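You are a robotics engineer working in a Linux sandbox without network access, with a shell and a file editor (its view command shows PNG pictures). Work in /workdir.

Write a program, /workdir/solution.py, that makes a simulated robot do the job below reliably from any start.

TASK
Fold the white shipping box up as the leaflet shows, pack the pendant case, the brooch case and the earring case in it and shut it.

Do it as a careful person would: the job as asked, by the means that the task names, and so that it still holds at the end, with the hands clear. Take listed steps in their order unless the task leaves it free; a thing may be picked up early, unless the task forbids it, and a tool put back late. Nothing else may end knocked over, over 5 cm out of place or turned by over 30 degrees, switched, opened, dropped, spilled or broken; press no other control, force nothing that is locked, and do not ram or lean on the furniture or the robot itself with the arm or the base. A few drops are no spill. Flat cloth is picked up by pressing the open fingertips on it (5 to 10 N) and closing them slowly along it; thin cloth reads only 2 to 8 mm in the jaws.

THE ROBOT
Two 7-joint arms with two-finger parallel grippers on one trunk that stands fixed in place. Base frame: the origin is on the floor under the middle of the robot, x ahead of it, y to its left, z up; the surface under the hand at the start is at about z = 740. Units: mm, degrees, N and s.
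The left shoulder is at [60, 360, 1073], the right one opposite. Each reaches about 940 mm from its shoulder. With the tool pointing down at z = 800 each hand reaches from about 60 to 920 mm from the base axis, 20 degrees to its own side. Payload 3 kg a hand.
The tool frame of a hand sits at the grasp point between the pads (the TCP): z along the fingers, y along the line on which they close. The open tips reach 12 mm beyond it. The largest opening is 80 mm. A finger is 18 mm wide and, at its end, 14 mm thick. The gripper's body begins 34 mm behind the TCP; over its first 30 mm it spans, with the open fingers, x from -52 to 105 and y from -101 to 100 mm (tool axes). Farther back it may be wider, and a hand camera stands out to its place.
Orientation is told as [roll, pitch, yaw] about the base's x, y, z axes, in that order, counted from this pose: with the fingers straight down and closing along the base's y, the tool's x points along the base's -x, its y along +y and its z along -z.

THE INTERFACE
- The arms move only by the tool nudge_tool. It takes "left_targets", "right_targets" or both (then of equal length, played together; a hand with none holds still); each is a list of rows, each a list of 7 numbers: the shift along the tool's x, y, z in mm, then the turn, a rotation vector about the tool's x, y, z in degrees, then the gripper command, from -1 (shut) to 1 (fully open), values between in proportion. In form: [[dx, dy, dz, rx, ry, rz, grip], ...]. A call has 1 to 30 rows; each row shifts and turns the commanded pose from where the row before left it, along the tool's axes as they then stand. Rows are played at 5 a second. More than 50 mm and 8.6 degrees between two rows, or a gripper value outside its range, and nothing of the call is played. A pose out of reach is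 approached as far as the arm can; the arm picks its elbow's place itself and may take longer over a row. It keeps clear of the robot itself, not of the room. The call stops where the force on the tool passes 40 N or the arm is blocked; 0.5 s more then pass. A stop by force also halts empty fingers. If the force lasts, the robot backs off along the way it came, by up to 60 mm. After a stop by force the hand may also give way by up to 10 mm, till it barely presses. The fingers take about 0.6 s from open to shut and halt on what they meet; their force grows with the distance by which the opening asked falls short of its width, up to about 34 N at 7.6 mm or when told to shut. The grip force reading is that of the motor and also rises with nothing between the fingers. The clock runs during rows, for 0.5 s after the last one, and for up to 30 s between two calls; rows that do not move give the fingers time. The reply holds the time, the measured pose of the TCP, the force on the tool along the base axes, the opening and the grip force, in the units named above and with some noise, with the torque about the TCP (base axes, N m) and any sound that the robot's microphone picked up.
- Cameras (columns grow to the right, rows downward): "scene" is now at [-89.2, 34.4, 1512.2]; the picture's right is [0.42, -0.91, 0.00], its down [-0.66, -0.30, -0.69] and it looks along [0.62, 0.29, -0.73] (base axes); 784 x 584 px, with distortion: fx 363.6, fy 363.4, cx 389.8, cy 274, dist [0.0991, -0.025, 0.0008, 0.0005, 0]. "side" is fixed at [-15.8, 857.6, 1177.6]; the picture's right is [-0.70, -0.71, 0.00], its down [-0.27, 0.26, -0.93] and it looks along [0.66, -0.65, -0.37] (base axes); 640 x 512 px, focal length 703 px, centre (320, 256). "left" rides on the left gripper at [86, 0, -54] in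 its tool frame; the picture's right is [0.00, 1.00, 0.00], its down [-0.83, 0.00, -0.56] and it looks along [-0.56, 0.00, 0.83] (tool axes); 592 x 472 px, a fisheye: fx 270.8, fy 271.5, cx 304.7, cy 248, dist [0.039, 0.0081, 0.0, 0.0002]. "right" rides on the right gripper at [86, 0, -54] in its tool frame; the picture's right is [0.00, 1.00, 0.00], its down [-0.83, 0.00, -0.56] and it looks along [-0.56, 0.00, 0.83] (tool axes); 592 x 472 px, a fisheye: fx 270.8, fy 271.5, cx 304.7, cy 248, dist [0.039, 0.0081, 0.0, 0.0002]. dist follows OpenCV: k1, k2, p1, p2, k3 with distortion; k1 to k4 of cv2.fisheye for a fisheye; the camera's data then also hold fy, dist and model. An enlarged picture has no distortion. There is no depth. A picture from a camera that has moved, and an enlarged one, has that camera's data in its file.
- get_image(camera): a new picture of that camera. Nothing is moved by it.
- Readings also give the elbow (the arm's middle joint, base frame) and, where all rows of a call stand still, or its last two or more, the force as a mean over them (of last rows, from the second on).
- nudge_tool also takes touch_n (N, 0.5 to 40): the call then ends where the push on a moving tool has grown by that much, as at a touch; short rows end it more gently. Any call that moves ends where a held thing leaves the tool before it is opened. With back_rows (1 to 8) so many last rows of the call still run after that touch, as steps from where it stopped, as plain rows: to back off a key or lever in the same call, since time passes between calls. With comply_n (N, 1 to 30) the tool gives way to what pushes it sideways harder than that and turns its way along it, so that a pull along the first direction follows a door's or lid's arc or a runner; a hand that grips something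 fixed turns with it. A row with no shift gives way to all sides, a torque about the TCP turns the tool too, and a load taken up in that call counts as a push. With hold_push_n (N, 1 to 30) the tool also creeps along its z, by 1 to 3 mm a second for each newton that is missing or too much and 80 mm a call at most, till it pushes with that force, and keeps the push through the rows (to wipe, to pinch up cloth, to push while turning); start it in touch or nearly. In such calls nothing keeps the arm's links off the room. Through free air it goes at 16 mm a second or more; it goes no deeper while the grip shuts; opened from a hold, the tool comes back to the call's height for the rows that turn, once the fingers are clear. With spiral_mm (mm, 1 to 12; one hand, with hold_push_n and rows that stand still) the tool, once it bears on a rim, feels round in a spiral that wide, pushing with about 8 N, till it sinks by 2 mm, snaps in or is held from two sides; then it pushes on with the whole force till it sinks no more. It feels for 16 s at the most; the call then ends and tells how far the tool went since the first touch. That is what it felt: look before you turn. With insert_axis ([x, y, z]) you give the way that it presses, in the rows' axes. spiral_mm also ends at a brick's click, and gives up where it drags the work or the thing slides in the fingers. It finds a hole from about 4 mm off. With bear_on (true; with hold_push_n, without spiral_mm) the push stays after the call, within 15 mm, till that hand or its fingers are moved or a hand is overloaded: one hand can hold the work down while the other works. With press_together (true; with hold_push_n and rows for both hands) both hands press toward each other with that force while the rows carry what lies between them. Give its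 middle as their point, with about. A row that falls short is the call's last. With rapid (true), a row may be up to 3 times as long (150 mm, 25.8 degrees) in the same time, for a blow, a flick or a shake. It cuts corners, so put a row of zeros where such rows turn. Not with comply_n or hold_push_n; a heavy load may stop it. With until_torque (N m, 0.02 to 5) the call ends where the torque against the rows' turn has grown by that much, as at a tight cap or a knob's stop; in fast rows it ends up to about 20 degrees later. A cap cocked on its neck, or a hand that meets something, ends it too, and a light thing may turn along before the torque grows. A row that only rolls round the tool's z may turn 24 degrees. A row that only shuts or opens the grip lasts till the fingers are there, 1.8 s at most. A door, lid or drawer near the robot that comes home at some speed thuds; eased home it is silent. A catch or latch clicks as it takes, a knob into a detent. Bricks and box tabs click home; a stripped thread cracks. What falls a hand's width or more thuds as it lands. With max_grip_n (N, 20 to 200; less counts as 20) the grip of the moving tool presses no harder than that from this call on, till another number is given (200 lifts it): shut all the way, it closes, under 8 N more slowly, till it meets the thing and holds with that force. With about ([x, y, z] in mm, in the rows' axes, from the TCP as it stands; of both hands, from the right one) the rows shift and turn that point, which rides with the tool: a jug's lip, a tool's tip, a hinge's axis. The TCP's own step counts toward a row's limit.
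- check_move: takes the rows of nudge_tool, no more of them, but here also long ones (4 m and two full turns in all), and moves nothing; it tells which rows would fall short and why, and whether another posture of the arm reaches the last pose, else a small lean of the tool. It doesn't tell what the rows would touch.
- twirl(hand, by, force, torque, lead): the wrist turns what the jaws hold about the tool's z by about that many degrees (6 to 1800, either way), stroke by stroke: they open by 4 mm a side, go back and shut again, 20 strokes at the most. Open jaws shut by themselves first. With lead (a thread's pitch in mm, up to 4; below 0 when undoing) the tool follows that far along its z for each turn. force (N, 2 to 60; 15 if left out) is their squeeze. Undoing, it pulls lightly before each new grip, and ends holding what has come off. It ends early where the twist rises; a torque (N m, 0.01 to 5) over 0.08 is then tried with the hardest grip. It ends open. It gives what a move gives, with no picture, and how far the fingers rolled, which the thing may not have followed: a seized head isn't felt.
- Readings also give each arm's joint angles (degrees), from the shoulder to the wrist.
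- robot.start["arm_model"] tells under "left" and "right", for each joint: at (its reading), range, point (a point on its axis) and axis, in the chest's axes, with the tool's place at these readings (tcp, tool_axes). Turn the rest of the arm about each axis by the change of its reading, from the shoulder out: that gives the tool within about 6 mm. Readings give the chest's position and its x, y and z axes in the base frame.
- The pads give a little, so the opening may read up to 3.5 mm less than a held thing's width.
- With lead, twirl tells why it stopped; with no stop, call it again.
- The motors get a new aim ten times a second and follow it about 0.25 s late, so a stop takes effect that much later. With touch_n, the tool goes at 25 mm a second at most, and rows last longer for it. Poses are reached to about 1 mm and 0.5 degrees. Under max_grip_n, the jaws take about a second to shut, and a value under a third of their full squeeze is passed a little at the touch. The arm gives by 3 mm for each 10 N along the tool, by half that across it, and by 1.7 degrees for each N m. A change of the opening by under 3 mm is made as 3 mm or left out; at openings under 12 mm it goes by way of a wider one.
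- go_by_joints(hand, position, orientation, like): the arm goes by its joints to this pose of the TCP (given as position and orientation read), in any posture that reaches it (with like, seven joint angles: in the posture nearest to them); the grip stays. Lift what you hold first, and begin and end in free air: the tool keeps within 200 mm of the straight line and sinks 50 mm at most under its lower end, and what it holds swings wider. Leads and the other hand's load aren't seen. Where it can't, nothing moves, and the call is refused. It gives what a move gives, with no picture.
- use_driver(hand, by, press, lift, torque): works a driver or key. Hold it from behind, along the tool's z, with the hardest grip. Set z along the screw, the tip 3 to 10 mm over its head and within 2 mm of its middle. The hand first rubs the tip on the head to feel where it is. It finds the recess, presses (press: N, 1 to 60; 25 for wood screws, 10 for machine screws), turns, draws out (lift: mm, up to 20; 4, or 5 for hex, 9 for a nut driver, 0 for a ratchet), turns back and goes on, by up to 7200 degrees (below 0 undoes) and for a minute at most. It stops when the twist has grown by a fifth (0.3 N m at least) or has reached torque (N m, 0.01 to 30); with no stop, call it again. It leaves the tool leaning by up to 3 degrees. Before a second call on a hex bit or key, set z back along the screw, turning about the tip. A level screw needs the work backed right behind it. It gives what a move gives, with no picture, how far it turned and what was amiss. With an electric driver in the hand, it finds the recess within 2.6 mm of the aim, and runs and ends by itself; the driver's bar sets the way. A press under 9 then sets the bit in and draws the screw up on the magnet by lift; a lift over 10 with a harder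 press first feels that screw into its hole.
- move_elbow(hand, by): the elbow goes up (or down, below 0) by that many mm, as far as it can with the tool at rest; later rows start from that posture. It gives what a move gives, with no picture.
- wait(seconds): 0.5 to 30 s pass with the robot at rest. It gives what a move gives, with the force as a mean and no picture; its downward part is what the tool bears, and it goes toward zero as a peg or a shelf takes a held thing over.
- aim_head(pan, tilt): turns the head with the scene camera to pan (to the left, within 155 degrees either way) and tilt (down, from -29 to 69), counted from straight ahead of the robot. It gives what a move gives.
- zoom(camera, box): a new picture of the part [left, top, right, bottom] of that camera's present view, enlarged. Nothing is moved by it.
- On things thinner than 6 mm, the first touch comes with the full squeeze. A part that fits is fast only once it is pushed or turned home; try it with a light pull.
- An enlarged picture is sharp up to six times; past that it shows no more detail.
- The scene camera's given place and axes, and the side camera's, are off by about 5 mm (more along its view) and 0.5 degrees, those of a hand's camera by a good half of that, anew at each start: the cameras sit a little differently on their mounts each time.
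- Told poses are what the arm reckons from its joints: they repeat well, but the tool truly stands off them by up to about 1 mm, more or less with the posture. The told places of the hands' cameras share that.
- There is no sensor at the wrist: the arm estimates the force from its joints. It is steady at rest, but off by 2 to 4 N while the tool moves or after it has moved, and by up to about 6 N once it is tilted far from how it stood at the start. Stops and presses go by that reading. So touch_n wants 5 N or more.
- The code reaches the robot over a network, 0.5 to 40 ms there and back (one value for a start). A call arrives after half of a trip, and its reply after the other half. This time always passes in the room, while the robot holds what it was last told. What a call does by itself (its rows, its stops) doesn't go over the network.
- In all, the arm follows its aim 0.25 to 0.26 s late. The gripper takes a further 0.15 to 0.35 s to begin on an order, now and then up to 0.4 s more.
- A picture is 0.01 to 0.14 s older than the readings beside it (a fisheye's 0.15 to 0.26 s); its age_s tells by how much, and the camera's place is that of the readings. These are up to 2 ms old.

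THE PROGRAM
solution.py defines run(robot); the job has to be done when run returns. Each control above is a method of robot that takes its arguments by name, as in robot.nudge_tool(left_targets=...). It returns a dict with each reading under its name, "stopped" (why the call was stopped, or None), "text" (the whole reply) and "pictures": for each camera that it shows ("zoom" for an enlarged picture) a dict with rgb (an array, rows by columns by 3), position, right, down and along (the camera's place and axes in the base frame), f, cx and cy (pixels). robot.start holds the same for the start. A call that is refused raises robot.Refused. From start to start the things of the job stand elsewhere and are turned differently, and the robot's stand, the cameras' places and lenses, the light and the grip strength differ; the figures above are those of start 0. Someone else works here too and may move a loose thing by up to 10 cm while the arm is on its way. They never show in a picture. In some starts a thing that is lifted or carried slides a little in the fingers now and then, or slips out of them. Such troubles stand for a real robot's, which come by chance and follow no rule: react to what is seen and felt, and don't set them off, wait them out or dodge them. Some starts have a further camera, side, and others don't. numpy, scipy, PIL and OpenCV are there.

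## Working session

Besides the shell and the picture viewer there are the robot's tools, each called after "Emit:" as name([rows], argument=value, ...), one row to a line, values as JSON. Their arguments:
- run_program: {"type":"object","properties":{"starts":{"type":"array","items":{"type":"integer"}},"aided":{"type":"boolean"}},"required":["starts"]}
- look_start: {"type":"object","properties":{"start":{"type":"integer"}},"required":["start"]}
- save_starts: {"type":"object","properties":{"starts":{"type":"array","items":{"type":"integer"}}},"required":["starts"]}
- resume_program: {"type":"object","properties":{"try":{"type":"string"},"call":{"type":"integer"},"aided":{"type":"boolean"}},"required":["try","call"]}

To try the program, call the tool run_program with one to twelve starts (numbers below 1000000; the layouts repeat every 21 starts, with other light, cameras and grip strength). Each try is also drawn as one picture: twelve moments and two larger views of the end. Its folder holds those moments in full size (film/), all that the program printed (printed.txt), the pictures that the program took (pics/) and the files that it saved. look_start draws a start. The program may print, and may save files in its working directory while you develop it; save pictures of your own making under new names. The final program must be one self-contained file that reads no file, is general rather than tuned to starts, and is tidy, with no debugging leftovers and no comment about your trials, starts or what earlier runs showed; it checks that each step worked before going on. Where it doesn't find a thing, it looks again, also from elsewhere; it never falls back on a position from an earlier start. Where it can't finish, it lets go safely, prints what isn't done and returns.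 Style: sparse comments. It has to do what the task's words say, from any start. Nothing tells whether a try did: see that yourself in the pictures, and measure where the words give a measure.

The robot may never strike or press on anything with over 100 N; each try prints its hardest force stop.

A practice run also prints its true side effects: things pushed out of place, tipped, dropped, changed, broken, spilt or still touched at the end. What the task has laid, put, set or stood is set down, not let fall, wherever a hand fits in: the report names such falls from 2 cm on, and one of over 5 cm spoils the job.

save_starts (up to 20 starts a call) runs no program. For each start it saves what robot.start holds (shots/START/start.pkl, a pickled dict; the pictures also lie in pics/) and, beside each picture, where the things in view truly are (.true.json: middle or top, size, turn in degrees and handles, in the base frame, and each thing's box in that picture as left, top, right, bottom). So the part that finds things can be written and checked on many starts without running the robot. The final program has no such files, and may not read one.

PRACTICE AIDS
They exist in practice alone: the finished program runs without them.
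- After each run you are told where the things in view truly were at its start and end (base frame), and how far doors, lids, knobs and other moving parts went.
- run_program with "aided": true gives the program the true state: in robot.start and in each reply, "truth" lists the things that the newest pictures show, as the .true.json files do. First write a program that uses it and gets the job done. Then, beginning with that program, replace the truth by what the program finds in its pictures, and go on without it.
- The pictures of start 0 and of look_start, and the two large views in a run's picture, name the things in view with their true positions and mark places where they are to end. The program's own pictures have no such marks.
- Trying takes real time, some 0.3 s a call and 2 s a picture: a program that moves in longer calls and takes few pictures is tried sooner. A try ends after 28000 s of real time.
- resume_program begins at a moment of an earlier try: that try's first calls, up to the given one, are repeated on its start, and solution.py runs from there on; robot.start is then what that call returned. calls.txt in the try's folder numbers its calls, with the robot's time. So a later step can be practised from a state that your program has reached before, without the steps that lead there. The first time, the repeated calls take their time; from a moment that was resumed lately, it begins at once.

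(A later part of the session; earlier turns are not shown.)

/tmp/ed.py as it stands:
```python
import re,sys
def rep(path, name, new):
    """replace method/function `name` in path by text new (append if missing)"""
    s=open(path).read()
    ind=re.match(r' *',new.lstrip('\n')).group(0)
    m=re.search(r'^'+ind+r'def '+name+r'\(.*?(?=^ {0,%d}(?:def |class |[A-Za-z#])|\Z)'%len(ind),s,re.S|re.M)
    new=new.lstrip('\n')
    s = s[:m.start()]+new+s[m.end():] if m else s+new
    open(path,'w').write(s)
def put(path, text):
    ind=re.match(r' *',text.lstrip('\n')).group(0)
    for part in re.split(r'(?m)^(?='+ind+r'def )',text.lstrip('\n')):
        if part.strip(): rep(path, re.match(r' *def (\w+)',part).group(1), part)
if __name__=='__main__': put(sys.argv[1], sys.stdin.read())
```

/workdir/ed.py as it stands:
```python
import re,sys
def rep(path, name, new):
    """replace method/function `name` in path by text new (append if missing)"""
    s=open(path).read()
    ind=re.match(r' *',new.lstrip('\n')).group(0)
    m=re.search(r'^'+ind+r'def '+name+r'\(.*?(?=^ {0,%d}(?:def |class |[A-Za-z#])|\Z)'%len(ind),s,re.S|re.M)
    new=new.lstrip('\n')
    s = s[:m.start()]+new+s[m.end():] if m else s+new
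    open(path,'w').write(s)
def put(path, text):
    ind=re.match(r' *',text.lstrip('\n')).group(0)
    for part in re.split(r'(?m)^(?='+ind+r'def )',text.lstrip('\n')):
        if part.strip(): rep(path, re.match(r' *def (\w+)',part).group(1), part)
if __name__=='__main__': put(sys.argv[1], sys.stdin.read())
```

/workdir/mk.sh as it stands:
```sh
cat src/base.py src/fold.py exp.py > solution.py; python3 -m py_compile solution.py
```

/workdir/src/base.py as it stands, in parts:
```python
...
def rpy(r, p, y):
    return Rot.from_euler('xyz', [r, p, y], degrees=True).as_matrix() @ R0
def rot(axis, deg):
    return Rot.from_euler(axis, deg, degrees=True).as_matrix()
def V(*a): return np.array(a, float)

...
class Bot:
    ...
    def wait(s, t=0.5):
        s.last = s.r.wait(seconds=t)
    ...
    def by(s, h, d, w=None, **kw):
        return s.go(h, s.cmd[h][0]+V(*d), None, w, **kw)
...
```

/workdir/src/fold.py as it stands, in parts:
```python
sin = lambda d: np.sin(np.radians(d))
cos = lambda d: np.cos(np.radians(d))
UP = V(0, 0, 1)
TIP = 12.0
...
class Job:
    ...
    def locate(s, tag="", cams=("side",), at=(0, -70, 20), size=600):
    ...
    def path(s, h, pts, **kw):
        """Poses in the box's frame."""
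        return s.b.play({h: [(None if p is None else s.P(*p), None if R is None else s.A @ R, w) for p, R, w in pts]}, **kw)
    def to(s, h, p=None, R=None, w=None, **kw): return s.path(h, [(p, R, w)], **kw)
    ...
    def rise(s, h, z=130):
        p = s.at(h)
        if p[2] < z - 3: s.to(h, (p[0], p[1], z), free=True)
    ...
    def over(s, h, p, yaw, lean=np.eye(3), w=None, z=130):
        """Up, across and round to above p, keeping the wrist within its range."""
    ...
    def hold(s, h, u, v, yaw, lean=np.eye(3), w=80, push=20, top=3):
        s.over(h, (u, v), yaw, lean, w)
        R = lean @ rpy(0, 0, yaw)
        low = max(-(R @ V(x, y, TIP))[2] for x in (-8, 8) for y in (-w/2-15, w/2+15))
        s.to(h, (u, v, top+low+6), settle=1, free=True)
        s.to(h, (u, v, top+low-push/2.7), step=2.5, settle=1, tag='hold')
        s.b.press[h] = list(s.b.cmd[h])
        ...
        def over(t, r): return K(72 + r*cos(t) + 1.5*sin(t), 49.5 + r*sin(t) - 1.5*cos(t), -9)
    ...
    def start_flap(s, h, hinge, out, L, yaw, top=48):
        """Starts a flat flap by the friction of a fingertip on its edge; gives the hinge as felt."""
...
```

Emit:
resume_program(try="runs/040_start0", call=241, aided=true)

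```text
start 0: the program ran to its end; ended at 556 s after 78 calls; force stops 0; side effects: order box roll is still touched; picture: runs/041_start0/film.png
truly, at the start (base frame, mm): white shipping box middle [670.0, 120.0, 741.0], turned -180.0 degrees; pendant case middle [551.0, 537.0, 756.0], turned 163.0 degrees; white shipping box inside top [670.0, 118.0, 743.0], turned -180.0 degrees; brooch case middle [533.0, 454.0, 756.0], turned 168.0 degrees; earring case middle [516.0, 373.0, 756.0], turned 173.0 degrees; white shipping box right back ear middle [550.0, 25.0, 741.0], turned to 0.0 degrees (shut 90.0, open 0.0); white shipping box right lid wing middle [560.0, -69.0, 741.0], turned to 0.0 degrees (shut 90.0, open 0.0); order board middle [533.0, 454.0, 743.0], turned 168.0 degrees; white shipping box right side middle [549.0, 120.0, 741.0], turned to 0.0 degrees (shut 90.0, open 0.0); white shipping box back wall middle [670.0, 24.0, 741.0], turned to -0.0 degrees (shut 90.0, open 0.0); white shipping box lid middle [670.0, -66.0, 741.0], turned to 0.0 degrees (shut 90.0, open 0.0); white shipping box lid flap middle [670.0, -152.0, 741.0], turned to 0.0 degrees (shut 90.0, open 0.0); white shipping box right front ear middle [549.0, 217.0, 741.0], turned to -0.0 degrees (shut 90.0, open 0.0); white shipping box left lid wing middle [780.0, -69.0, 741.0], turned to 0.0 degrees (shut 90.0, open 0.0); white shipping box left back ear middle [790.0, 25.0, 741.0], turned to 0.0 degrees (shut 90.0, open 0.0); white shipping box front wall middle [670.0, 216.0, 741.0], turned to -0.0 degrees (shut 90.0, open 0.0)
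truly, at the end (base frame, mm): white shipping box middle [510.0, -5.0, 742.0], turned -176.0 degrees; pendant case middle [551.0, 537.0, 756.0], turned 163.0 degrees; white shipping box inside top [511.0, -6.0, 743.0], turned -176.0 degrees; brooch case middle [533.0, 454.0, 756.0], turned 168.0 degrees; earring case middle [516.0, 373.0, 756.0], turned 173.0 degrees; white shipping box wall top middle [506.0, 63.0, 790.0], turned to 80.8 degrees (shut 90.0, open 0.0); white shipping box inner wall middle [506.0, 59.0, 767.0], turned to 98.2 degrees (shut 90.0, open 0.0); white shipping box front wall middle [505.0, 67.0, 766.0], turned to 90.5 degrees (shut 90.0, open 0.0); white shipping box left front ear middle [573.0, 68.0, 765.0], turned to 90.0 degrees (shut 90.0, open 0.0); white shipping box right front ear middle [439.0, 59.0, 765.0], turned to 90.0 degrees (shut 90.0, open 0.0); white shipping box lid flap middle [528.0, -252.0, 761.0], turned to 102.7 degrees (shut 90.0, open 0.0); white shipping box left side middle [607.0, 2.0, 766.0], turned to 90.2 degrees (shut 90.0, open 0.0); white shipping box right side middle [414.0, -11.0, 766.0], turned to 90.1 degrees (shut 90.0, open 0.0); white shipping box left back ear middle [584.0, -68.0, 765.0], turned to 90.6 degrees (shut 90.0, open 0.0); white shipping box right back ear middle [446.0, -81.0, 765.0], turned to 83.5 degrees (shut 90.0, open 0.0); white shipping box lid middle [523.0, -190.0, 742.0], turned to 0.0 degrees (shut 90.0, open 0.0)
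truly, parts that move: white shipping box right back ear turns from 90 (shut) to 0 (open) degrees: 0 at the start, 0 to 83.6 on the way, 83.5 at the end; white shipping box right lid wing turns from 90 (shut) to 0 (open) degrees: 0 at the start, 0 to 146.2 on the way, 86.6 at the end; white shipping box right side turns from 90 (shut) to 0 (open) degrees: 0 at the start, 0 to 90.3 on the way, 90.1 at the end; white shipping box back wall turns from 90 (shut) to 0 (open) degrees: -0 at the start, -0 to -0 on the way, -0 at the end; white shipping box lid turns from 90 (shut) to 0 (open) degrees: 0 at the start, 0 to 0.1 on the way, 0 at the end; white shipping box lid flap turns from 90 (shut) to 0 (open) degrees: 0 at the start, 0 to 172 on the way, 102.7 at the end; white shipping box right front ear turns from 90 (shut) to 0 (open) degrees: -0 at the start, -0 to 98 on the way, 90 at the end; white shipping box left lid wing turns from 90 (shut) to 0 (open) degrees: 0 at the start, 0 to 144.3 on the way, 85.3 at the end
   # start (509.0, -7.0, 741.0, 4.0, 0) fw=90 iw=98 lbe=91 lfe=90 ls=90 rbe=84 rfe=90 rs=90 wt=81
427.1 hold l p[ 518.6 -149.8  757.8] e[-0.3 -1.2 10.3] 0.5 F[-2.6  5.  20.1] w80.0 
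   # held (508.0, -7.0, 741.0, 4.0, 0) 
   felt -1.1 1.9 [-5.2  0.1 -0.2]
439.2 one r p[ 391.8 -221.   780.2] e[-2.7 -0.6 -0.1] 0.3 F[-9.1 -1.6 -0.2] w0.0 
   # one (509.0, -7.0, 742.0, 5.0, 0) rlw=42
   # rest (510.0, -7.0, 742.0, 5.0, 0) rlw=20
447.7 up r p[ 420.4 -221.3  782.3] e[-1.9 -0.9 -0.3] 0.2 F[-4.8 -1.  -0.8] w0.0 
   # up (510.0, -7.0, 742.0, 5.0, 0) rlw=90
450.6 over r p[ 447.3 -218.9  772.9] e[-1.3 -0.7  0.3] 0.6 F[-6.6 -0.4  2.5] w0.0 
   # over (510.0, -7.0, 742.0, 5.0, 0) rlw=146
   # free (510.0, -7.0, 742.0, 5.0, 0) rlw=87
   felt -1.2 1.8 [ 4.6  1.5 -0.4]
477.6 one r p[ 657.5 -199.8  781.3] e[2.1 0.2 1. ] 0.3 F[5.8 1.4 0.9] w0.0 
   # one (510.0, -8.0, 742.0, 4.0, 0) llw=44
   # rest (510.0, -8.0, 742.0, 4.0, 0) llw=21
486.1 up r p[ 630.8 -205.3  782. ] e[ 0.9 -0.2 -0.6] 0.1 F[ 4.8  1.9 -4.1] w0.0 
   # up (510.0, -8.0, 742.0, 4.0, 0) llw=90
489.0 over r p[ 605.5 -207.2  774.2] e[ 1.9 -0.2  1.5] 0.1 F[4.  1.  4.2] w0.0 
   # over (510.0, -8.0, 742.0, 4.0, 0) llw=142
   # free (510.0, -8.0, 742.0, 4.0, 0) llw=85
   elbow right [289.0, -421.0, 1297.0] [271.0, -344.9, 1321.9]
   elbow right [257.2, -362.1, 1333.9] [256.9, -360.9, 1334.0]
   elbow right [256.9, -360.9, 1334.0] [256.9, -360.9, 1334.0]
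   elbow right [188.0, -352.9, 1373.0] [188.0, -352.9, 1373.0]
   felt 0.7 1.7 [-2.  -5.5  1.1]
516.9 one r p[ 531.  -300.6  780.9] e[ 0.8 -3.1  1.3] 0.2 F[-1.8 -8.5  1.7] w0.0 
   # one (509.0, -7.0, 742.0, 4.0, 0) lf=45
   # rest (509.0, -7.0, 742.0, 4.0, 0) lf=21
525.3 up r p[ 529.  -282.2  780.2] e[ 1.3 -7.1 -1.4] 0.8 F[  3.8 -19.2  -3.7] w0.0 
   # up (511.0, -5.0, 742.0, 4.0, 0) lf=74
533.8 hold l p[506.   65.1 806.2] e[-0.  -0.7  7.7] 0.4 F[-3.6  3.4 21. ] w80.0 
   elbow right [189.0, -351.8, 1373.0] [189.0, -351.8, 1373.0]
   elbow right [189.0, -351.8, 1373.0] [189.0, -351.8, 1373.0]
542.8 over r p[ 528.5 -240.7  759.1] e[0.9 1.  2.5] 0.3 F[1.9 3.  6.1] w0.0 
   # over (510.0, -5.0, 742.0, 4.0, 0) fw=90 lf=172
   # free (510.0, -5.0, 742.0, 4.0, 0) lf=103
```

```bash
cd /workdir && python3 ed.py src/fold.py <<'EOF'
    def raise_lid(s, h='right'):
        hinge = s.start_flap(h, (0, -72, 0), (0, -1, 0), 182.5, 0, 36)
        R = rot('x', 45) @ rpy(0, 0, -90)
        def K(v, z, x=9): return (V(0, v, z) - R @ V(x, 0, TIP), R, 0)
        def arc(t, r=160): return K(-72 - r*cos(t) - 1.5*sin(t), 1.5 + r*sin(t))
        s.path(h, [((0, -300, 30), None, None)])
        s.over(h, K(-285, 0)[0], -90, rot('x', 45), 0, z=110)
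        s.path(h, [K(-285, 16)], settle=1, free=True)
        s.path(h, [K(-255, 16), arc(9)], step=6, tag='in'); s.locate('in')
        s.path(h, [arc(t) for t in np.arange(12, 50, 4)], step=12, tag='up'); s.locate('up')
        s.path(h, [arc(t) for t in np.arange(50, 102, 4)], step=12, tag='up'); s.locate('up')
        s.b.wait(8)
        s.path(h, [arc(t) for t in np.arange(95, 45, -6)] + [K(-230, 150)], step=20); s.locate('rest')
    def shut_lid(s, h='right'):
        def pose(t, r):
            lean = np.interp(t, (100, 180), (45, 15))
            R = rot('x', lean) @ rpy(0, 0, 90)
            d, n = V(0, -cos(t), sin(t)), V(0, -sin(t), -cos(t))
            low = min((R @ V(x, 0, TIP) for x in (-9, 9)), key=lambda c: c @ n)
            return (V(0, -72, 49.5) + d*r + n*1.5 - low, R, 0)
        s.over(h, (0, -230), 90, rot('x', 45), 0, z=190)
        R = pose(90, 0)[1]
        def arc(t, r=150): return (V(0, -72 - r*cos(t) - 1.5*sin(t), 1.5 + r*sin(t)) - R @ V(-9, 0, TIP), R, 0)
        s.path(h, [arc(t) for t in np.arange(50, 95, 4)], step=12, tag='up'); s.locate('up')
        for part, r in (((100, 110, 120), 100), ((128, 136, 144, 150), 101), ((155, 160, 165), 102), ((170, 175), 103), ((178, 181, 183), 103)):
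            ok = s.path(h, [pose(t, r) for t in part], step=5, settle=1, tag=f't{part[-1]}')
            s.locate('', at=(0, 0, 40), size=330)
            if not ok: break
        s.b.wait(3)
        s.b.by(h, (0, 0, 60), step=10)
        s.b.wait(3)
        s.locate('end', ('side', 'scene'), (0, 0, 40), 330)
EOF
cat > exp.py <<'EOF'
def run(robot):
    j = Job(robot); b = j.b
    j.C = V(510, -5, 740.6); j.locate('start')
    b.cmd['left'][0] = b.cmd['left'][0] - V(0, 0, 7.7); c = list(b.cmd['left']); b.press['left'] = c
    j.raise_lid()
    j.shut_lid()
EOF
sh mk.sh; tail -1 runs/041*/calls.txt
```

```text
319 555.5 s zoom
```

```bash
cd /workdir && sed -i 's/return (V(0, -72, 49.5) + d\*r + n\*1.5 - low, R, 0)/return (V(40, -72, 49.5) + d*(r-28) + n*1.5 - low, R, 0)/; s/def arc(t, r=150): return (V(0, -72/def arc(t, r=120): return (V(40, -72/; s/s.over(h, (0, -230), 90/s.over(h, (40, -230), 90/' src/fold.py && sh mk.sh
```

```text
(no output)
```

Emit:
resume_program(try="runs/041_start0", call=319, aided=true)

```text
start 0: the program ran to its end; ended at 636 s after 49 calls; force stops 0; side effects: none; picture: runs/042_start0/film.png
truly, at the start (base frame, mm): white shipping box middle [670.0, 120.0, 741.0], turned -180.0 degrees; pendant case middle [551.0, 537.0, 756.0], turned 163.0 degrees; white shipping box inside top [670.0, 118.0, 743.0], turned -180.0 degrees; brooch case middle [533.0, 454.0, 756.0], turned 168.0 degrees; earring case middle [516.0, 373.0, 756.0], turned 173.0 degrees; white shipping box right back ear middle [550.0, 25.0, 741.0], turned to 0.0 degrees (shut 90.0, open 0.0); white shipping box right lid wing middle [560.0, -69.0, 741.0], turned to 0.0 degrees (shut 90.0, open 0.0); order board middle [533.0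, 454.0, 743.0], turned 168.0 degrees; white shipping box right side middle [549.0, 120.0, 741.0], turned to 0.0 degrees (shut 90.0, open 0.0); white shipping box back wall middle [670.0, 24.0, 741.0], turned to -0.0 degrees (shut 90.0, open 0.0); white shipping box lid middle [670.0, -66.0, 741.0], turned to 0.0 degrees (shut 90.0, open 0.0); white shipping box lid flap middle [670.0, -152.0, 741.0], turned to 0.0 degrees (shut 90.0, open 0.0); white shipping box right front ear middle [549.0, 217.0, 741.0], turned to -0.0 degrees (shut 90.0, open 0.0); white shipping box left lid wing middle [780.0, -69.0, 741.0], turned to 0.0 degrees (shut 90.0, open 0.0); white shipping box left back ear middle [790.0, 25.0, 741.0], turned to 0.0 degrees (shut 90.0, open 0.0); white shipping box front wall middle [670.0, 216.0, 741.0], turned to -0.0 degrees (shut 90.0, open 0.0)
truly, at the end (base frame, mm): white shipping box middle [508.0, 40.0, 741.0], turned -176.0 degrees; pendant case middle [551.0, 537.0, 756.0], turned 163.0 degrees; white shipping box inside top [508.0, 39.0, 743.0], turned -176.0 degrees; brooch case middle [533.0, 454.0, 756.0], turned 168.0 degrees; earring case middle [516.0, 373.0, 756.0], turned 173.0 degrees; white shipping box wall top middle [503.0, 109.0, 789.0], turned to 91.7 degrees (shut 90.0, open 0.0); white shipping box inner wall middle [504.0, 105.0, 766.0], turned to 87.4 degrees (shut 90.0, open 0.0); white shipping box front wall middle [503.0, 112.0, 766.0], turned to 89.4 degrees (shut 90.0, open 0.0); white shipping box left front ear middle [570.0, 113.0, 765.0], turned to 89.6 degrees (shut 90.0, open 0.0); white shipping box right front ear middle [436.0, 104.0, 766.0], turned to 89.6 degrees (shut 90.0, open 0.0); white shipping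 box left side middle [604.0, 47.0, 766.0], turned to 90.2 degrees (shut 90.0, open 0.0); white shipping box left back ear middle [582.0, -23.0, 765.0], turned to 90.5 degrees (shut 90.0, open 0.0); white shipping box right side middle [412.0, 34.0, 766.0], turned to 90.0 degrees (shut 90.0, open 0.0); white shipping box right back ear middle [444.0, -35.0, 765.0], turned to 83.5 degrees (shut 90.0, open 0.0); white shipping box back wall middle [515.0, -55.0, 745.0], turned to 7.2 degrees (shut 90.0, open 0.0); white shipping box left lid wing middle [614.0, -137.0, 779.0], turned to 85.3 degrees (shut 90.0, open 0.0)
truly, parts that move: white shipping box right back ear turns from 90 (shut) to 0 (open) degrees: 0 at the start, 0 to 83.7 on the way, 83.5 at the end; white shipping box right lid wing turns from 90 (shut) to 0 (open) degrees: 0 at the start, 0 to 146.2 on the way, 86.6 at the end; white shipping box right side turns from 90 (shut) to 0 (open) degrees: 0 at the start, 0 to 90.1 on the way, 90 at the end; white shipping box back wall turns from 90 (shut) to 0 (open) degrees: -0 at the start, -0 to 7.2 on the way, 7.2 at the end; white shipping box lid turns from 90 (shut) to 0 (open) degrees: 0 at the start, 0 to 16.6 on the way, 3.8 at the end; white shipping box lid flap turns from 90 (shut) to 0 (open) degrees: 0 at the start, 0 to 172 on the way, 102.3 at the end; white shipping box right front ear turns from 90 (shut) to 0 (open) degrees: -0 at the start, -0 to 89.6 on the way, 89.6 at the end; white shipping box left lid wing turns from 90 (shut) to 0 (open) degrees: 0 at the start, 0 to 144.3 on the way, 85.3 at the end
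   # start (510.0, -5.0, 742.0, 4.0, 0) fw=90 iw=98 lbe=91 lf=103 llw=85 ls=90 rbe=84 rlw=87 rs=90 wt=81
   felt -1.8 3.2 [ 0.  -7.3  0.4]
569.7 one r p[ 526.1 -233.2  859.6] e[ 0.2 -0.4  0.8] 0.1 F[ 0.4 -2.4  0.5] w0.0 
   # one (511.0, -4.0, 742.0, 4.0, 0) l=17
   # rest (511.0, -4.0, 741.0, 4.0, 0) l=1
   elbow right [235.0, -387.0, 1347.0] [235.1, -386.2, 1347.0]
587.0 in r p[ 528.6 -248.5  768.9] e[ 0.5 -0.  -0.4] 0.0 F[-0.2 -0.6  0.9] w0.0 
   # in (510.0, 18.0, 741.0, 4.0, 0) fw=89 iw=87 l=4 wt=92
590.0 up r p[ 523.5 -176.8  862.5] e[-0.1 -0.2 -0.6] 0.1 F[-0.6  0.1 -0.3] w0.0 
   # up (508.0, 40.0, 741.0, 4.0, 0) 
593.5 up r p[513.4 -25.3 901.8] e[ 0.8  0.5 -0.9] 0.1 F[-0.9 -0.8  0.2] w0.0 
   # up (508.0, 40.0, 741.0, 4.0, 0) bw=7
   # rest (508.0, 40.0, 741.0, 4.0, 0) 
   elbow right [202.9, -355.0, 1366.9] [202.9, -355.0, 1366.9]
   elbow right [205.9, -366.0, 1365.1] [205.9, -366.0, 1365.1]
617.6 up r p[553.8 -36.8 863.9] e[ 0.3  0.2 -0. ] 0.3 F[0.4 0.4 0.6] w0.0 
   # up (508.0, 40.0, 741.0, 4.0, 0) 
619.8 t120 r p[552.1  -9.2 857.1] e[ 0.6 -0.4 -0.1] 0.1 F[-1.   0.3 -0.5] w0.0 
   #  (508.0, 40.0, 741.0, 4.0, 0) 
622.3 t150 r p[550.5  20.1 834.5] e[ 1.   0.1 -0.2] 0.2 F[-0.7  0.2  2. ] w0.0 
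   #  (508.0, 40.0, 741.0, 4.0, 0) 
624.7 t165 r p[549.5  44.4 826.3] e[ 1.8 -1.7  1.2] 0.9 F[ 0.  -5.4  3.1] w0.0 
   #  (508.0, 40.0, 741.0, 4.0, 0) 
626.2 t175 r p[550.3  47.4 813.2] e[ 3.  -3.1  0.9] 1.4 F[  0.5 -10.    2.7] w0.0 
   #  (508.0, 40.0, 741.0, 4.0, 0) 
627.6 t183 r p[551.1  48.2 807.9] e[ 3.8 -3.1  6.3] 2.4 F[ -0.1 -11.9  12.7] w0.0 
   #  (508.0, 40.0, 741.0, 4.0, 0) 
   # end (508.0, 40.0, 741.0, 4.0, 0) rfe=90
```

```bash
cd /workdir && python3 ed.py src/fold.py <<'EOF'
    def grip_front(s, h='left'):
        s.over(h, (0, 68.5), 0, w=34)
        s.to(h, (0, 68.5, 36), settle=1, free=True)
        s.to(h, w=0, settle=5, max_grip_n=20)
        s.to(h, (0, 68.5, 33), step=1, settle=1, tag='front')
        s.b.press[h] = list(s.b.cmd[h])
    def let_go(s, h, w=34):
        s.to(h, w=w, settle=3, max_grip_n=200); s.rise(h)
    def crease(s, h, hinge, out, L, yaw, top, dwell=8, start=True):
        if start: hinge = s.start_flap(h, hinge, out, L, yaw)
        hinge, out = V(*hinge), V(*out)
        def tcp(r, z): return (hinge + out*(r+13.5) + UP*(z+TIP), None, None)
        if not start:
            s.over(h, tcp(L+8, 0)[0], yaw, w=0); s.path(h, [tcp(L+5, 7)], settle=1, free=True)
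        r = L - 8
        def tip(t): return tcp(r*cos(t) + 1.5*sin(t), 1.5 + r*sin(t) - 1.5*cos(t))
        pts = [tcp(L+2, 2)] + [tcp(L*cos(t) + 1.5*sin(t) - 2.5*np.clip((70-t)/30, 0, 1), min(r+1.5, max(2, L*sin(t)-9))) for t in np.arange(20, min(top, 90)+1, 5)]
        s.path(h, pts, step=5, tag='up'); s.locate('up')
        if top <= 90:
            s.b.wait(dwell)
            s.path(h, [tcp(L+10, L-8)], step=10); s.locate('free')
            return hinge
        s.path(h, [tip(t) for t in np.linspace(90, top, 12)[1:]], step=5, settle=1, tag='over')
        s.locate('over')
        s.b.wait(dwell)
        s.path(h, [tip(t) for t in np.linspace(top, 100, 6)[1:]] + [tcp(12, r+4)], step=8)
        s.rise(h)
        s.locate('free')
    def raise_back(s, h='right'):
        R = rot('x', 45) @ rpy(0, 0, -90)
        def K(v, z, x=9): return (V(0, v, z) - R @ V(x, 0, TIP), R, 0)
        def arc(t, r=198): return K(-72 - r*cos(t), 1.5 + r*sin(t))
        s.over(h, K(-300, 0)[0], -90, rot('x', 45), 0, z=110)
        s.path(h, [K(-300, 14.5)], settle=1, free=True)
        s.path(h, [K(-275, 14.5), arc(7, 200), arc(12)], step=6, tag='in'); s.locate('in')
        s.path(h, [arc(t) for t in np.arange(15, 50, 3)], step=12, tag='up'); s.locate('up')
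        s.path(h, [arc(t) for t in np.arange(50, 102, 3)], step=12, tag='up'); s.locate('up', at=(0, -70, 80))
        s.path(h, [arc(t) for t in np.arange(95, 35, -6)] + [K(-270, 130)], step=20); s.locate('rest')
    def lay_back(s, h='right'):
        def arc(t, r=125): return (V(-112, -72 - r*cos(t) + 13.5, 3 + r*sin(t) + TIP), None, None)
        s.rise(h, 220)
        s.over(h, arc(55)[0], 0, w=0, z=220)
        s.path(h, [arc(55)], free=True)
        s.path(h, [arc(t) for t in np.arange(50, 1, -4)], step=10, tag='down'); s.locate('down')
        s.b.wait(2)
        s.rise(h); s.locate('rest')
EOF
cat > exp.py <<'EOF'
def run(robot):
    j = Job(robot); b = j.b
    j.C = V(504, -7, 740.6); j.locate('start')
    j.grip_front(); j.locate('grip')
    j.crease('right', (0, -253, 0), (0, -1, 0), 38, 0, 70, dwell=3)
    j.raise_back()
    j.lay_back()
EOF
sh mk.sh
```

```text
(no output)
```

Emit:
resume_program(try="runs/040_start0", call=241, aided=true)

```text
start 0: the program ran to its end; ended at 483 s after 43 calls; force stops 0; side effects: order box front is still touched; order box inner is still touched; picture: runs/043_start0/film.png
truly, at the start (base frame, mm): white shipping box middle [670.0, 120.0, 741.0], turned -180.0 degrees; pendant case middle [551.0, 537.0, 756.0], turned 163.0 degrees; white shipping box inside top [670.0, 118.0, 743.0], turned -180.0 degrees; brooch case middle [533.0, 454.0, 756.0], turned 168.0 degrees; earring case middle [516.0, 373.0, 756.0], turned 173.0 degrees; white shipping box right back ear middle [550.0, 25.0, 741.0], turned to 0.0 degrees (shut 90.0, open 0.0); white shipping box right lid wing middle [560.0, -69.0, 741.0], turned to 0.0 degrees (shut 90.0, open 0.0); order board middle [533.0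, 454.0, 743.0], turned 168.0 degrees; white shipping box right side middle [549.0, 120.0, 741.0], turned to 0.0 degrees (shut 90.0, open 0.0); white shipping box back wall middle [670.0, 24.0, 741.0], turned to -0.0 degrees (shut 90.0, open 0.0); white shipping box lid middle [670.0, -66.0, 741.0], turned to 0.0 degrees (shut 90.0, open 0.0); white shipping box lid flap middle [670.0, -152.0, 741.0], turned to 0.0 degrees (shut 90.0, open 0.0); white shipping box right front ear middle [549.0, 217.0, 741.0], turned to -0.0 degrees (shut 90.0, open 0.0); white shipping box left lid wing middle [780.0, -69.0, 741.0], turned to 0.0 degrees (shut 90.0, open 0.0); white shipping box left back ear middle [790.0, 25.0, 741.0], turned to 0.0 degrees (shut 90.0, open 0.0); white shipping box front wall middle [670.0, 216.0, 741.0], turned to -0.0 degrees (shut 90.0, open 0.0)
truly, at the end (base frame, mm): white shipping box middle [509.0, -7.0, 741.0], turned -176.0 degrees; pendant case middle [551.0, 537.0, 756.0], turned 163.0 degrees; white shipping box inside top [509.0, -8.0, 743.0], turned -176.0 degrees; brooch case middle [533.0, 454.0, 756.0], turned 168.0 degrees; earring case middle [516.0, 373.0, 756.0], turned 173.0 degrees; white shipping box inner wall middle [504.0, 58.0, 767.0], turned to 99.3 degrees (shut 90.0, open 0.0); white shipping box front wall middle [504.0, 65.0, 766.0], turned to 89.9 degrees (shut 90.0, open 0.0); white shipping box wall top middle [504.0, 61.0, 790.0], turned to 81.1 degrees (shut 90.0, open 0.0); white shipping box left side middle [605.0, 0.0, 766.0], turned to 90.2 degrees (shut 90.0, open 0.0); white shipping box right side middle [413.0, -13.0, 766.0], turned to 90.1 degrees (shut 90.0, open 0.0); white shipping box right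 lid wing middle [412.0, -203.0, 742.0], turned to 0.1 degrees (shut 90.0, open 0.0); white shipping box left back ear middle [583.0, -70.0, 765.0], turned to 90.6 degrees (shut 90.0, open 0.0); white shipping box right back ear middle [444.0, -83.0, 765.0], turned to 83.5 degrees (shut 90.0, open 0.0); white shipping box back wall middle [515.0, -102.0, 741.0], turned to -0.0 degrees (shut 90.0, open 0.0); white shipping box lid middle [522.0, -193.0, 741.0], turned to 0.0 degrees (shut 90.0, open 0.0); white shipping box lid flap middle [528.0, -278.0, 742.0], turned to 0.8 degrees (shut 90.0, open 0.0)
truly, parts that move: white shipping box right back ear turns from 90 (shut) to 0 (open) degrees: 0 at the start, 0 to 83.6 on the way, 83.5 at the end; white shipping box right lid wing turns from 90 (shut) to 0 (open) degrees: 0 at the start, 0 to 0.1 on the way, 0.1 at the end; white shipping box right side turns from 90 (shut) to 0 (open) degrees: 0 at the start, 0 to 90.1 on the way, 90.1 at the end; white shipping box back wall turns from 90 (shut) to 0 (open) degrees: -0 at the start, -0 to -0 on the way, -0 at the end; white shipping box lid turns from 90 (shut) to 0 (open) degrees: 0 at the start, 0 to 6.8 on the way, 0 at the end; white shipping box lid flap turns from 90 (shut) to 0 (open) degrees: 0 at the start, 0 to 1.2 on the way, 0.8 at the end; white shipping box right front ear turns from 90 (shut) to 0 (open) degrees: -0 at the start, -0 to 89.6 on the way, 89.6 at the end; white shipping box left lid wing turns from 90 (shut) to 0 (open) degrees: 0 at the start, 0 to 0.1 on the way, 0.1 at the end
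   # start (509.0, -7.0, 741.0, 4.0, 0) fw=90 iw=98 lbe=91 ls=90 rbe=84 rs=90 wt=81
423.0 front l p[504.3  61.5 776.4] e[0.1 0.1 2.8] 0.4 F[0.6 2.3 5.6] w9.5 
   # grip (509.0, -7.0, 741.0, 4.0, 0) iw=99
   felt 1.0 2.0 [-0.1 -4.8  1. ]
435.3 one r p[ 530.2 -303.1  780.8] e[ 0.9 -6.2  1.3] 0.6 F[  1.5 -17.8   0. ] w0.0 
   # one (509.0, -2.0, 741.0, 4.0, 0) fw=90 l=7
   # rest (509.0, -6.0, 742.0, 4.0, 0) l=0
442.8 up r p[ 529.1 -286.7  779.3] e[0.4 0.5 0. ] 0.1 F[-0.3 -0.2 -0.4] w0.0 
   # up (509.0, -6.0, 741.0, 4.0, 0) lf=1
   # free (509.0, -6.0, 741.0, 4.0, 0) 
   elbow right [236.1, -387.0, 1347.0] [236.0, -386.1, 1347.1]
457.0 in r p[ 529.  -285.9  785.6] e[ 0.4 -0.1  0.2] 0.2 F[ 0.   0.1 -1.5] w0.0 
   # in (509.0, -6.0, 741.0, 4.0, 0) 
459.9 up r p[ 524.7 -225.   891.4] e[ 0.4 -0.2  0.1] 0.2 F[-0.5 -0.5 -0.3] w0.0 
   # up (509.0, -6.0, 741.0, 4.0, 0) 
464.1 up r p[513.1 -55.3 939.3] e[ 0.7 -0.4  0.7] 0.2 F[ 0.7 -1.   0.4] w0.0 
   # up (509.0, -6.0, 741.0, 4.0, 0) 
   # rest (509.0, -7.0, 741.0, 4.0, 0) 
   elbow right [160.1, -369.9, 1384.0] [160.1, -369.9, 1384.0]
479.0 down r p[ 409.7 -198.1  760.1] e[-0.3 -0.4  0.1] 0.1 F[0.3 1.2 1.5] w0.0 
   # down (509.0, -7.0, 741.0, 4.0, 0) 
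   # rest (509.0, -7.0, 741.0, 4.0, 0)
```

```bash
cd /workdir && cat > exp.py <<'EOF'
def run(robot):
    j = Job(robot); b = j.b
    j.C = V(504, -7, 740.6); j.locate('start')
    j.over('right', (-55, -304), 0, w=0)
    j.hold('left', 0, -142, 90, rot('x', -42), push=28)
    j.crease('right', (-52, -253, 0), (0, -1, 0), 38, 0, 70, dwell=3)
    j.grip_front(); j.locate('grip')
    j.raise_back()
    j.lay_back()
EOF
sh mk.sh
```

```text
(no output)
```

Emit:
resume_program(try="runs/040_start0", call=241, aided=true)

```text
start 0: the program ran to its end; ended at 498 s after 52 calls; force stops 0; side effects: order box front is still touched; order box inner is still touched; picture: runs/044_start0/film.png
truly, at the start (base frame, mm): white shipping box middle [670.0, 120.0, 741.0], turned -180.0 degrees; pendant case middle [551.0, 537.0, 756.0], turned 163.0 degrees; white shipping box inside top [670.0, 118.0, 743.0], turned -180.0 degrees; brooch case middle [533.0, 454.0, 756.0], turned 168.0 degrees; earring case middle [516.0, 373.0, 756.0], turned 173.0 degrees; white shipping box right back ear middle [550.0, 25.0, 741.0], turned to 0.0 degrees (shut 90.0, open 0.0); white shipping box right lid wing middle [560.0, -69.0, 741.0], turned to 0.0 degrees (shut 90.0, open 0.0); order board middle [533.0, 454.0, 743.0], turned 168.0 degrees; white shipping box right side middle [549.0, 120.0, 741.0], turned to 0.0 degrees (shut 90.0, open 0.0); white shipping box back wall middle [670.0, 24.0, 741.0], turned to -0.0 degrees (shut 90.0, open 0.0); white shipping box lid middle [670.0, -66.0, 741.0], turned to 0.0 degrees (shut 90.0, open 0.0); white shipping box lid flap middle [670.0, -152.0, 741.0], turned to 0.0 degrees (shut 90.0, open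 0.0); white shipping box right front ear middle [549.0, 217.0, 741.0], turned to -0.0 degrees (shut 90.0, open 0.0); white shipping box left lid wing middle [780.0, -69.0, 741.0], turned to 0.0 degrees (shut 90.0, open 0.0); white shipping box left back ear middle [790.0, 25.0, 741.0], turned to 0.0 degrees (shut 90.0, open 0.0); white shipping box front wall middle [670.0, 216.0, 741.0], turned to -0.0 degrees (shut 90.0, open 0.0)
truly, at the end (base frame, mm): white shipping box middle [509.0, -7.0, 741.0], turned -176.0 degrees; pendant case middle [551.0, 537.0, 756.0], turned 163.0 degrees; white shipping box inside top [509.0, -9.0, 743.0], turned -176.0 degrees; brooch case middle [533.0, 454.0, 756.0], turned 168.0 degrees; earring case middle [516.0, 373.0, 756.0], turned 173.0 degrees; white shipping box inner wall middle [504.0, 58.0, 767.0], turned to 99.1 degrees (shut 90.0, open 0.0); white shipping box front wall middle [504.0, 64.0, 766.0], turned to 89.6 degrees (shut 90.0, open 0.0); white shipping box wall top middle [504.0, 61.0, 790.0], turned to 81.3 degrees (shut 90.0, open 0.0); white shipping box right lid wing middle [412.0, -203.0, 757.0], turned to 0.1 degrees (shut 90.0, open 0.0); white shipping box left side middle [605.0, 0.0, 766.0], turned to 90.2 degrees (shut 90.0, open 0.0); white shipping box right side middle [413.0, -14.0, 766.0], turned to 89.6 degrees (shut 90.0, open 0.0); white shipping box left back ear middle [583.0, -70.0, 765.0], turned to 90.5 degrees (shut 90.0, open 0.0); white shipping box right back ear middle [444.0, -83.0, 766.0], turned to 83.7 degrees (shut 90.0, open 0.0); white shipping box lid middle [522.0, -192.0, 757.0], turned to -2.6 degrees (shut 90.0, open 0.0); white shipping box back wall middle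 [516.0, -102.0, 745.0], turned to 9.1 degrees (shut 90.0, open 0.0); white shipping box lid flap middle [528.0, -273.0, 777.0], turned to 34.9 degrees (shut 90.0, open 0.0)
truly, parts that move: white shipping box right back ear turns from 90 (shut) to 0 (open) degrees: 0 at the start, 0 to 85 on the way, 83.7 at the end; white shipping box right lid wing turns from 90 (shut) to 0 (open) degrees: 0 at the start, 0 to 0.1 on the way, 0.1 at the end; white shipping box right side turns from 90 (shut) to 0 (open) degrees: 0 at the start, 0 to 90.1 on the way, 89.6 at the end; white shipping box back wall turns from 90 (shut) to 0 (open) degrees: -0 at the start, -0 to 89.2 on the way, 9.1 at the end; white shipping box lid turns from 90 (shut) to 0 (open) degrees: 0 at the start, -2.6 to 14.1 on the way, -2.6 at the end; white shipping box lid flap turns from 90 (shut) to 0 (open) degrees: 0 at the start, 0 to 65.7 on the way, 34.9 at the end; white shipping box right front ear turns from 90 (shut) to 0 (open) degrees: -0 at the start, -0 to 89.6 on the way, 89.6 at the end; white shipping box left lid wing turns from 90 (shut) to 0 (open) degrees: 0 at the start, 0 to 0.1 on the way, 0.1 at the end
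   # start (509.0, -7.0, 741.0, 4.0, 0) fw=90 iw=98 lbe=91 ls=90 rbe=84 rs=90 wt=81
   elbow right [148.1, -350.8, 1387.0] [147.0, -351.0, 1387.9]
428.0 hold l p[ 519.6 -149.7  757.8] e[ 0.7 -1.  10.3] 0.4 F[-4.6  6.3 21.7] w79.8 
   elbow right [147.0, -351.0, 1387.9] [147.0, -351.0, 1387.9]
   elbow right [150.0, -352.9, 1387.1] [150.0, -352.9, 1387.1]
   felt 1.2 2.2 [-1.7 -6.1 -0.3]
438.8 one r p[ 477.  -303.9  780.6] e[-0.4 -3.3  1.1] 0.2 F[-3.4 -9.6  3.5] w0.0 
   # one (509.0, -7.0, 742.0, 4.0, 0) lf=44
   # rest (509.0, -7.0, 742.0, 4.0, 0) lf=20
446.4 up r p[ 477.4 -292.8  779.6] e[ 0.6 -0.8  0.3] 0.1 F[ 1.4 -4.5 -2.5] w0.0 
   # up (509.0, -7.0, 742.0, 4.0, 0) lf=65
   # free (509.0, -7.0, 742.0, 4.0, 0) lf=35
461.9 front l p[504.2  60.6 776.8] e[-0.  -0.7  3.2] 0.2 F[-1.8 -0.4  8.3] w9.5 
   # grip (508.0, -8.0, 742.0, 4.0, 0) 
   elbow right [169.0, -355.1, 1380.8] [169.0, -355.1, 1380.8]
   elbow right [234.0, -394.1, 1347.2] [234.0, -394.1, 1347.2]
472.1 in r p[ 527.9 -288.   785.6] e[ 0.4 -0.1  0.2] 0.1 F[-0.2  0.1 -2. ] w0.0 
   # in (509.0, -7.0, 742.0, 4.0, 0) l=4 lf=37
475.1 up r p[ 524.5 -225.9  890.9] e[ 0.2 -0.1 -0.5] 0.1 F[-0.1 -2.9 -0.7] w0.0 
   # up (509.0, -7.0, 744.0, 4.0, 2) fw=90 l=14 rbe=84
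479.2 up r p[512.1 -55.9 938.9] e[-0.3  0.1  0.3] 0.1 F[ 0.2 -1.7  3.4] w0.0 
   # up (509.0, -7.0, 741.0, 4.0, 0) bw=89 fw=90 l=12
   # rest (509.0, -7.0, 741.0, 4.0, 0) bw=35 l=0 lf=35
   elbow right [158.0, -371.0, 1383.8] [159.0, -371.1, 1384.0]
494.3 down r p[ 410.2 -197.9  759.7] e[ 0.1 -0.1 -0.2] 0.1 F[-1.  -1.   2.2] w0.0 
   # down (509.0, -7.0, 741.0, 4.0, 0) bw=4 l=-3
   # rest (509.0, -7.0, 741.0, 4.0, 0) bw=9
```

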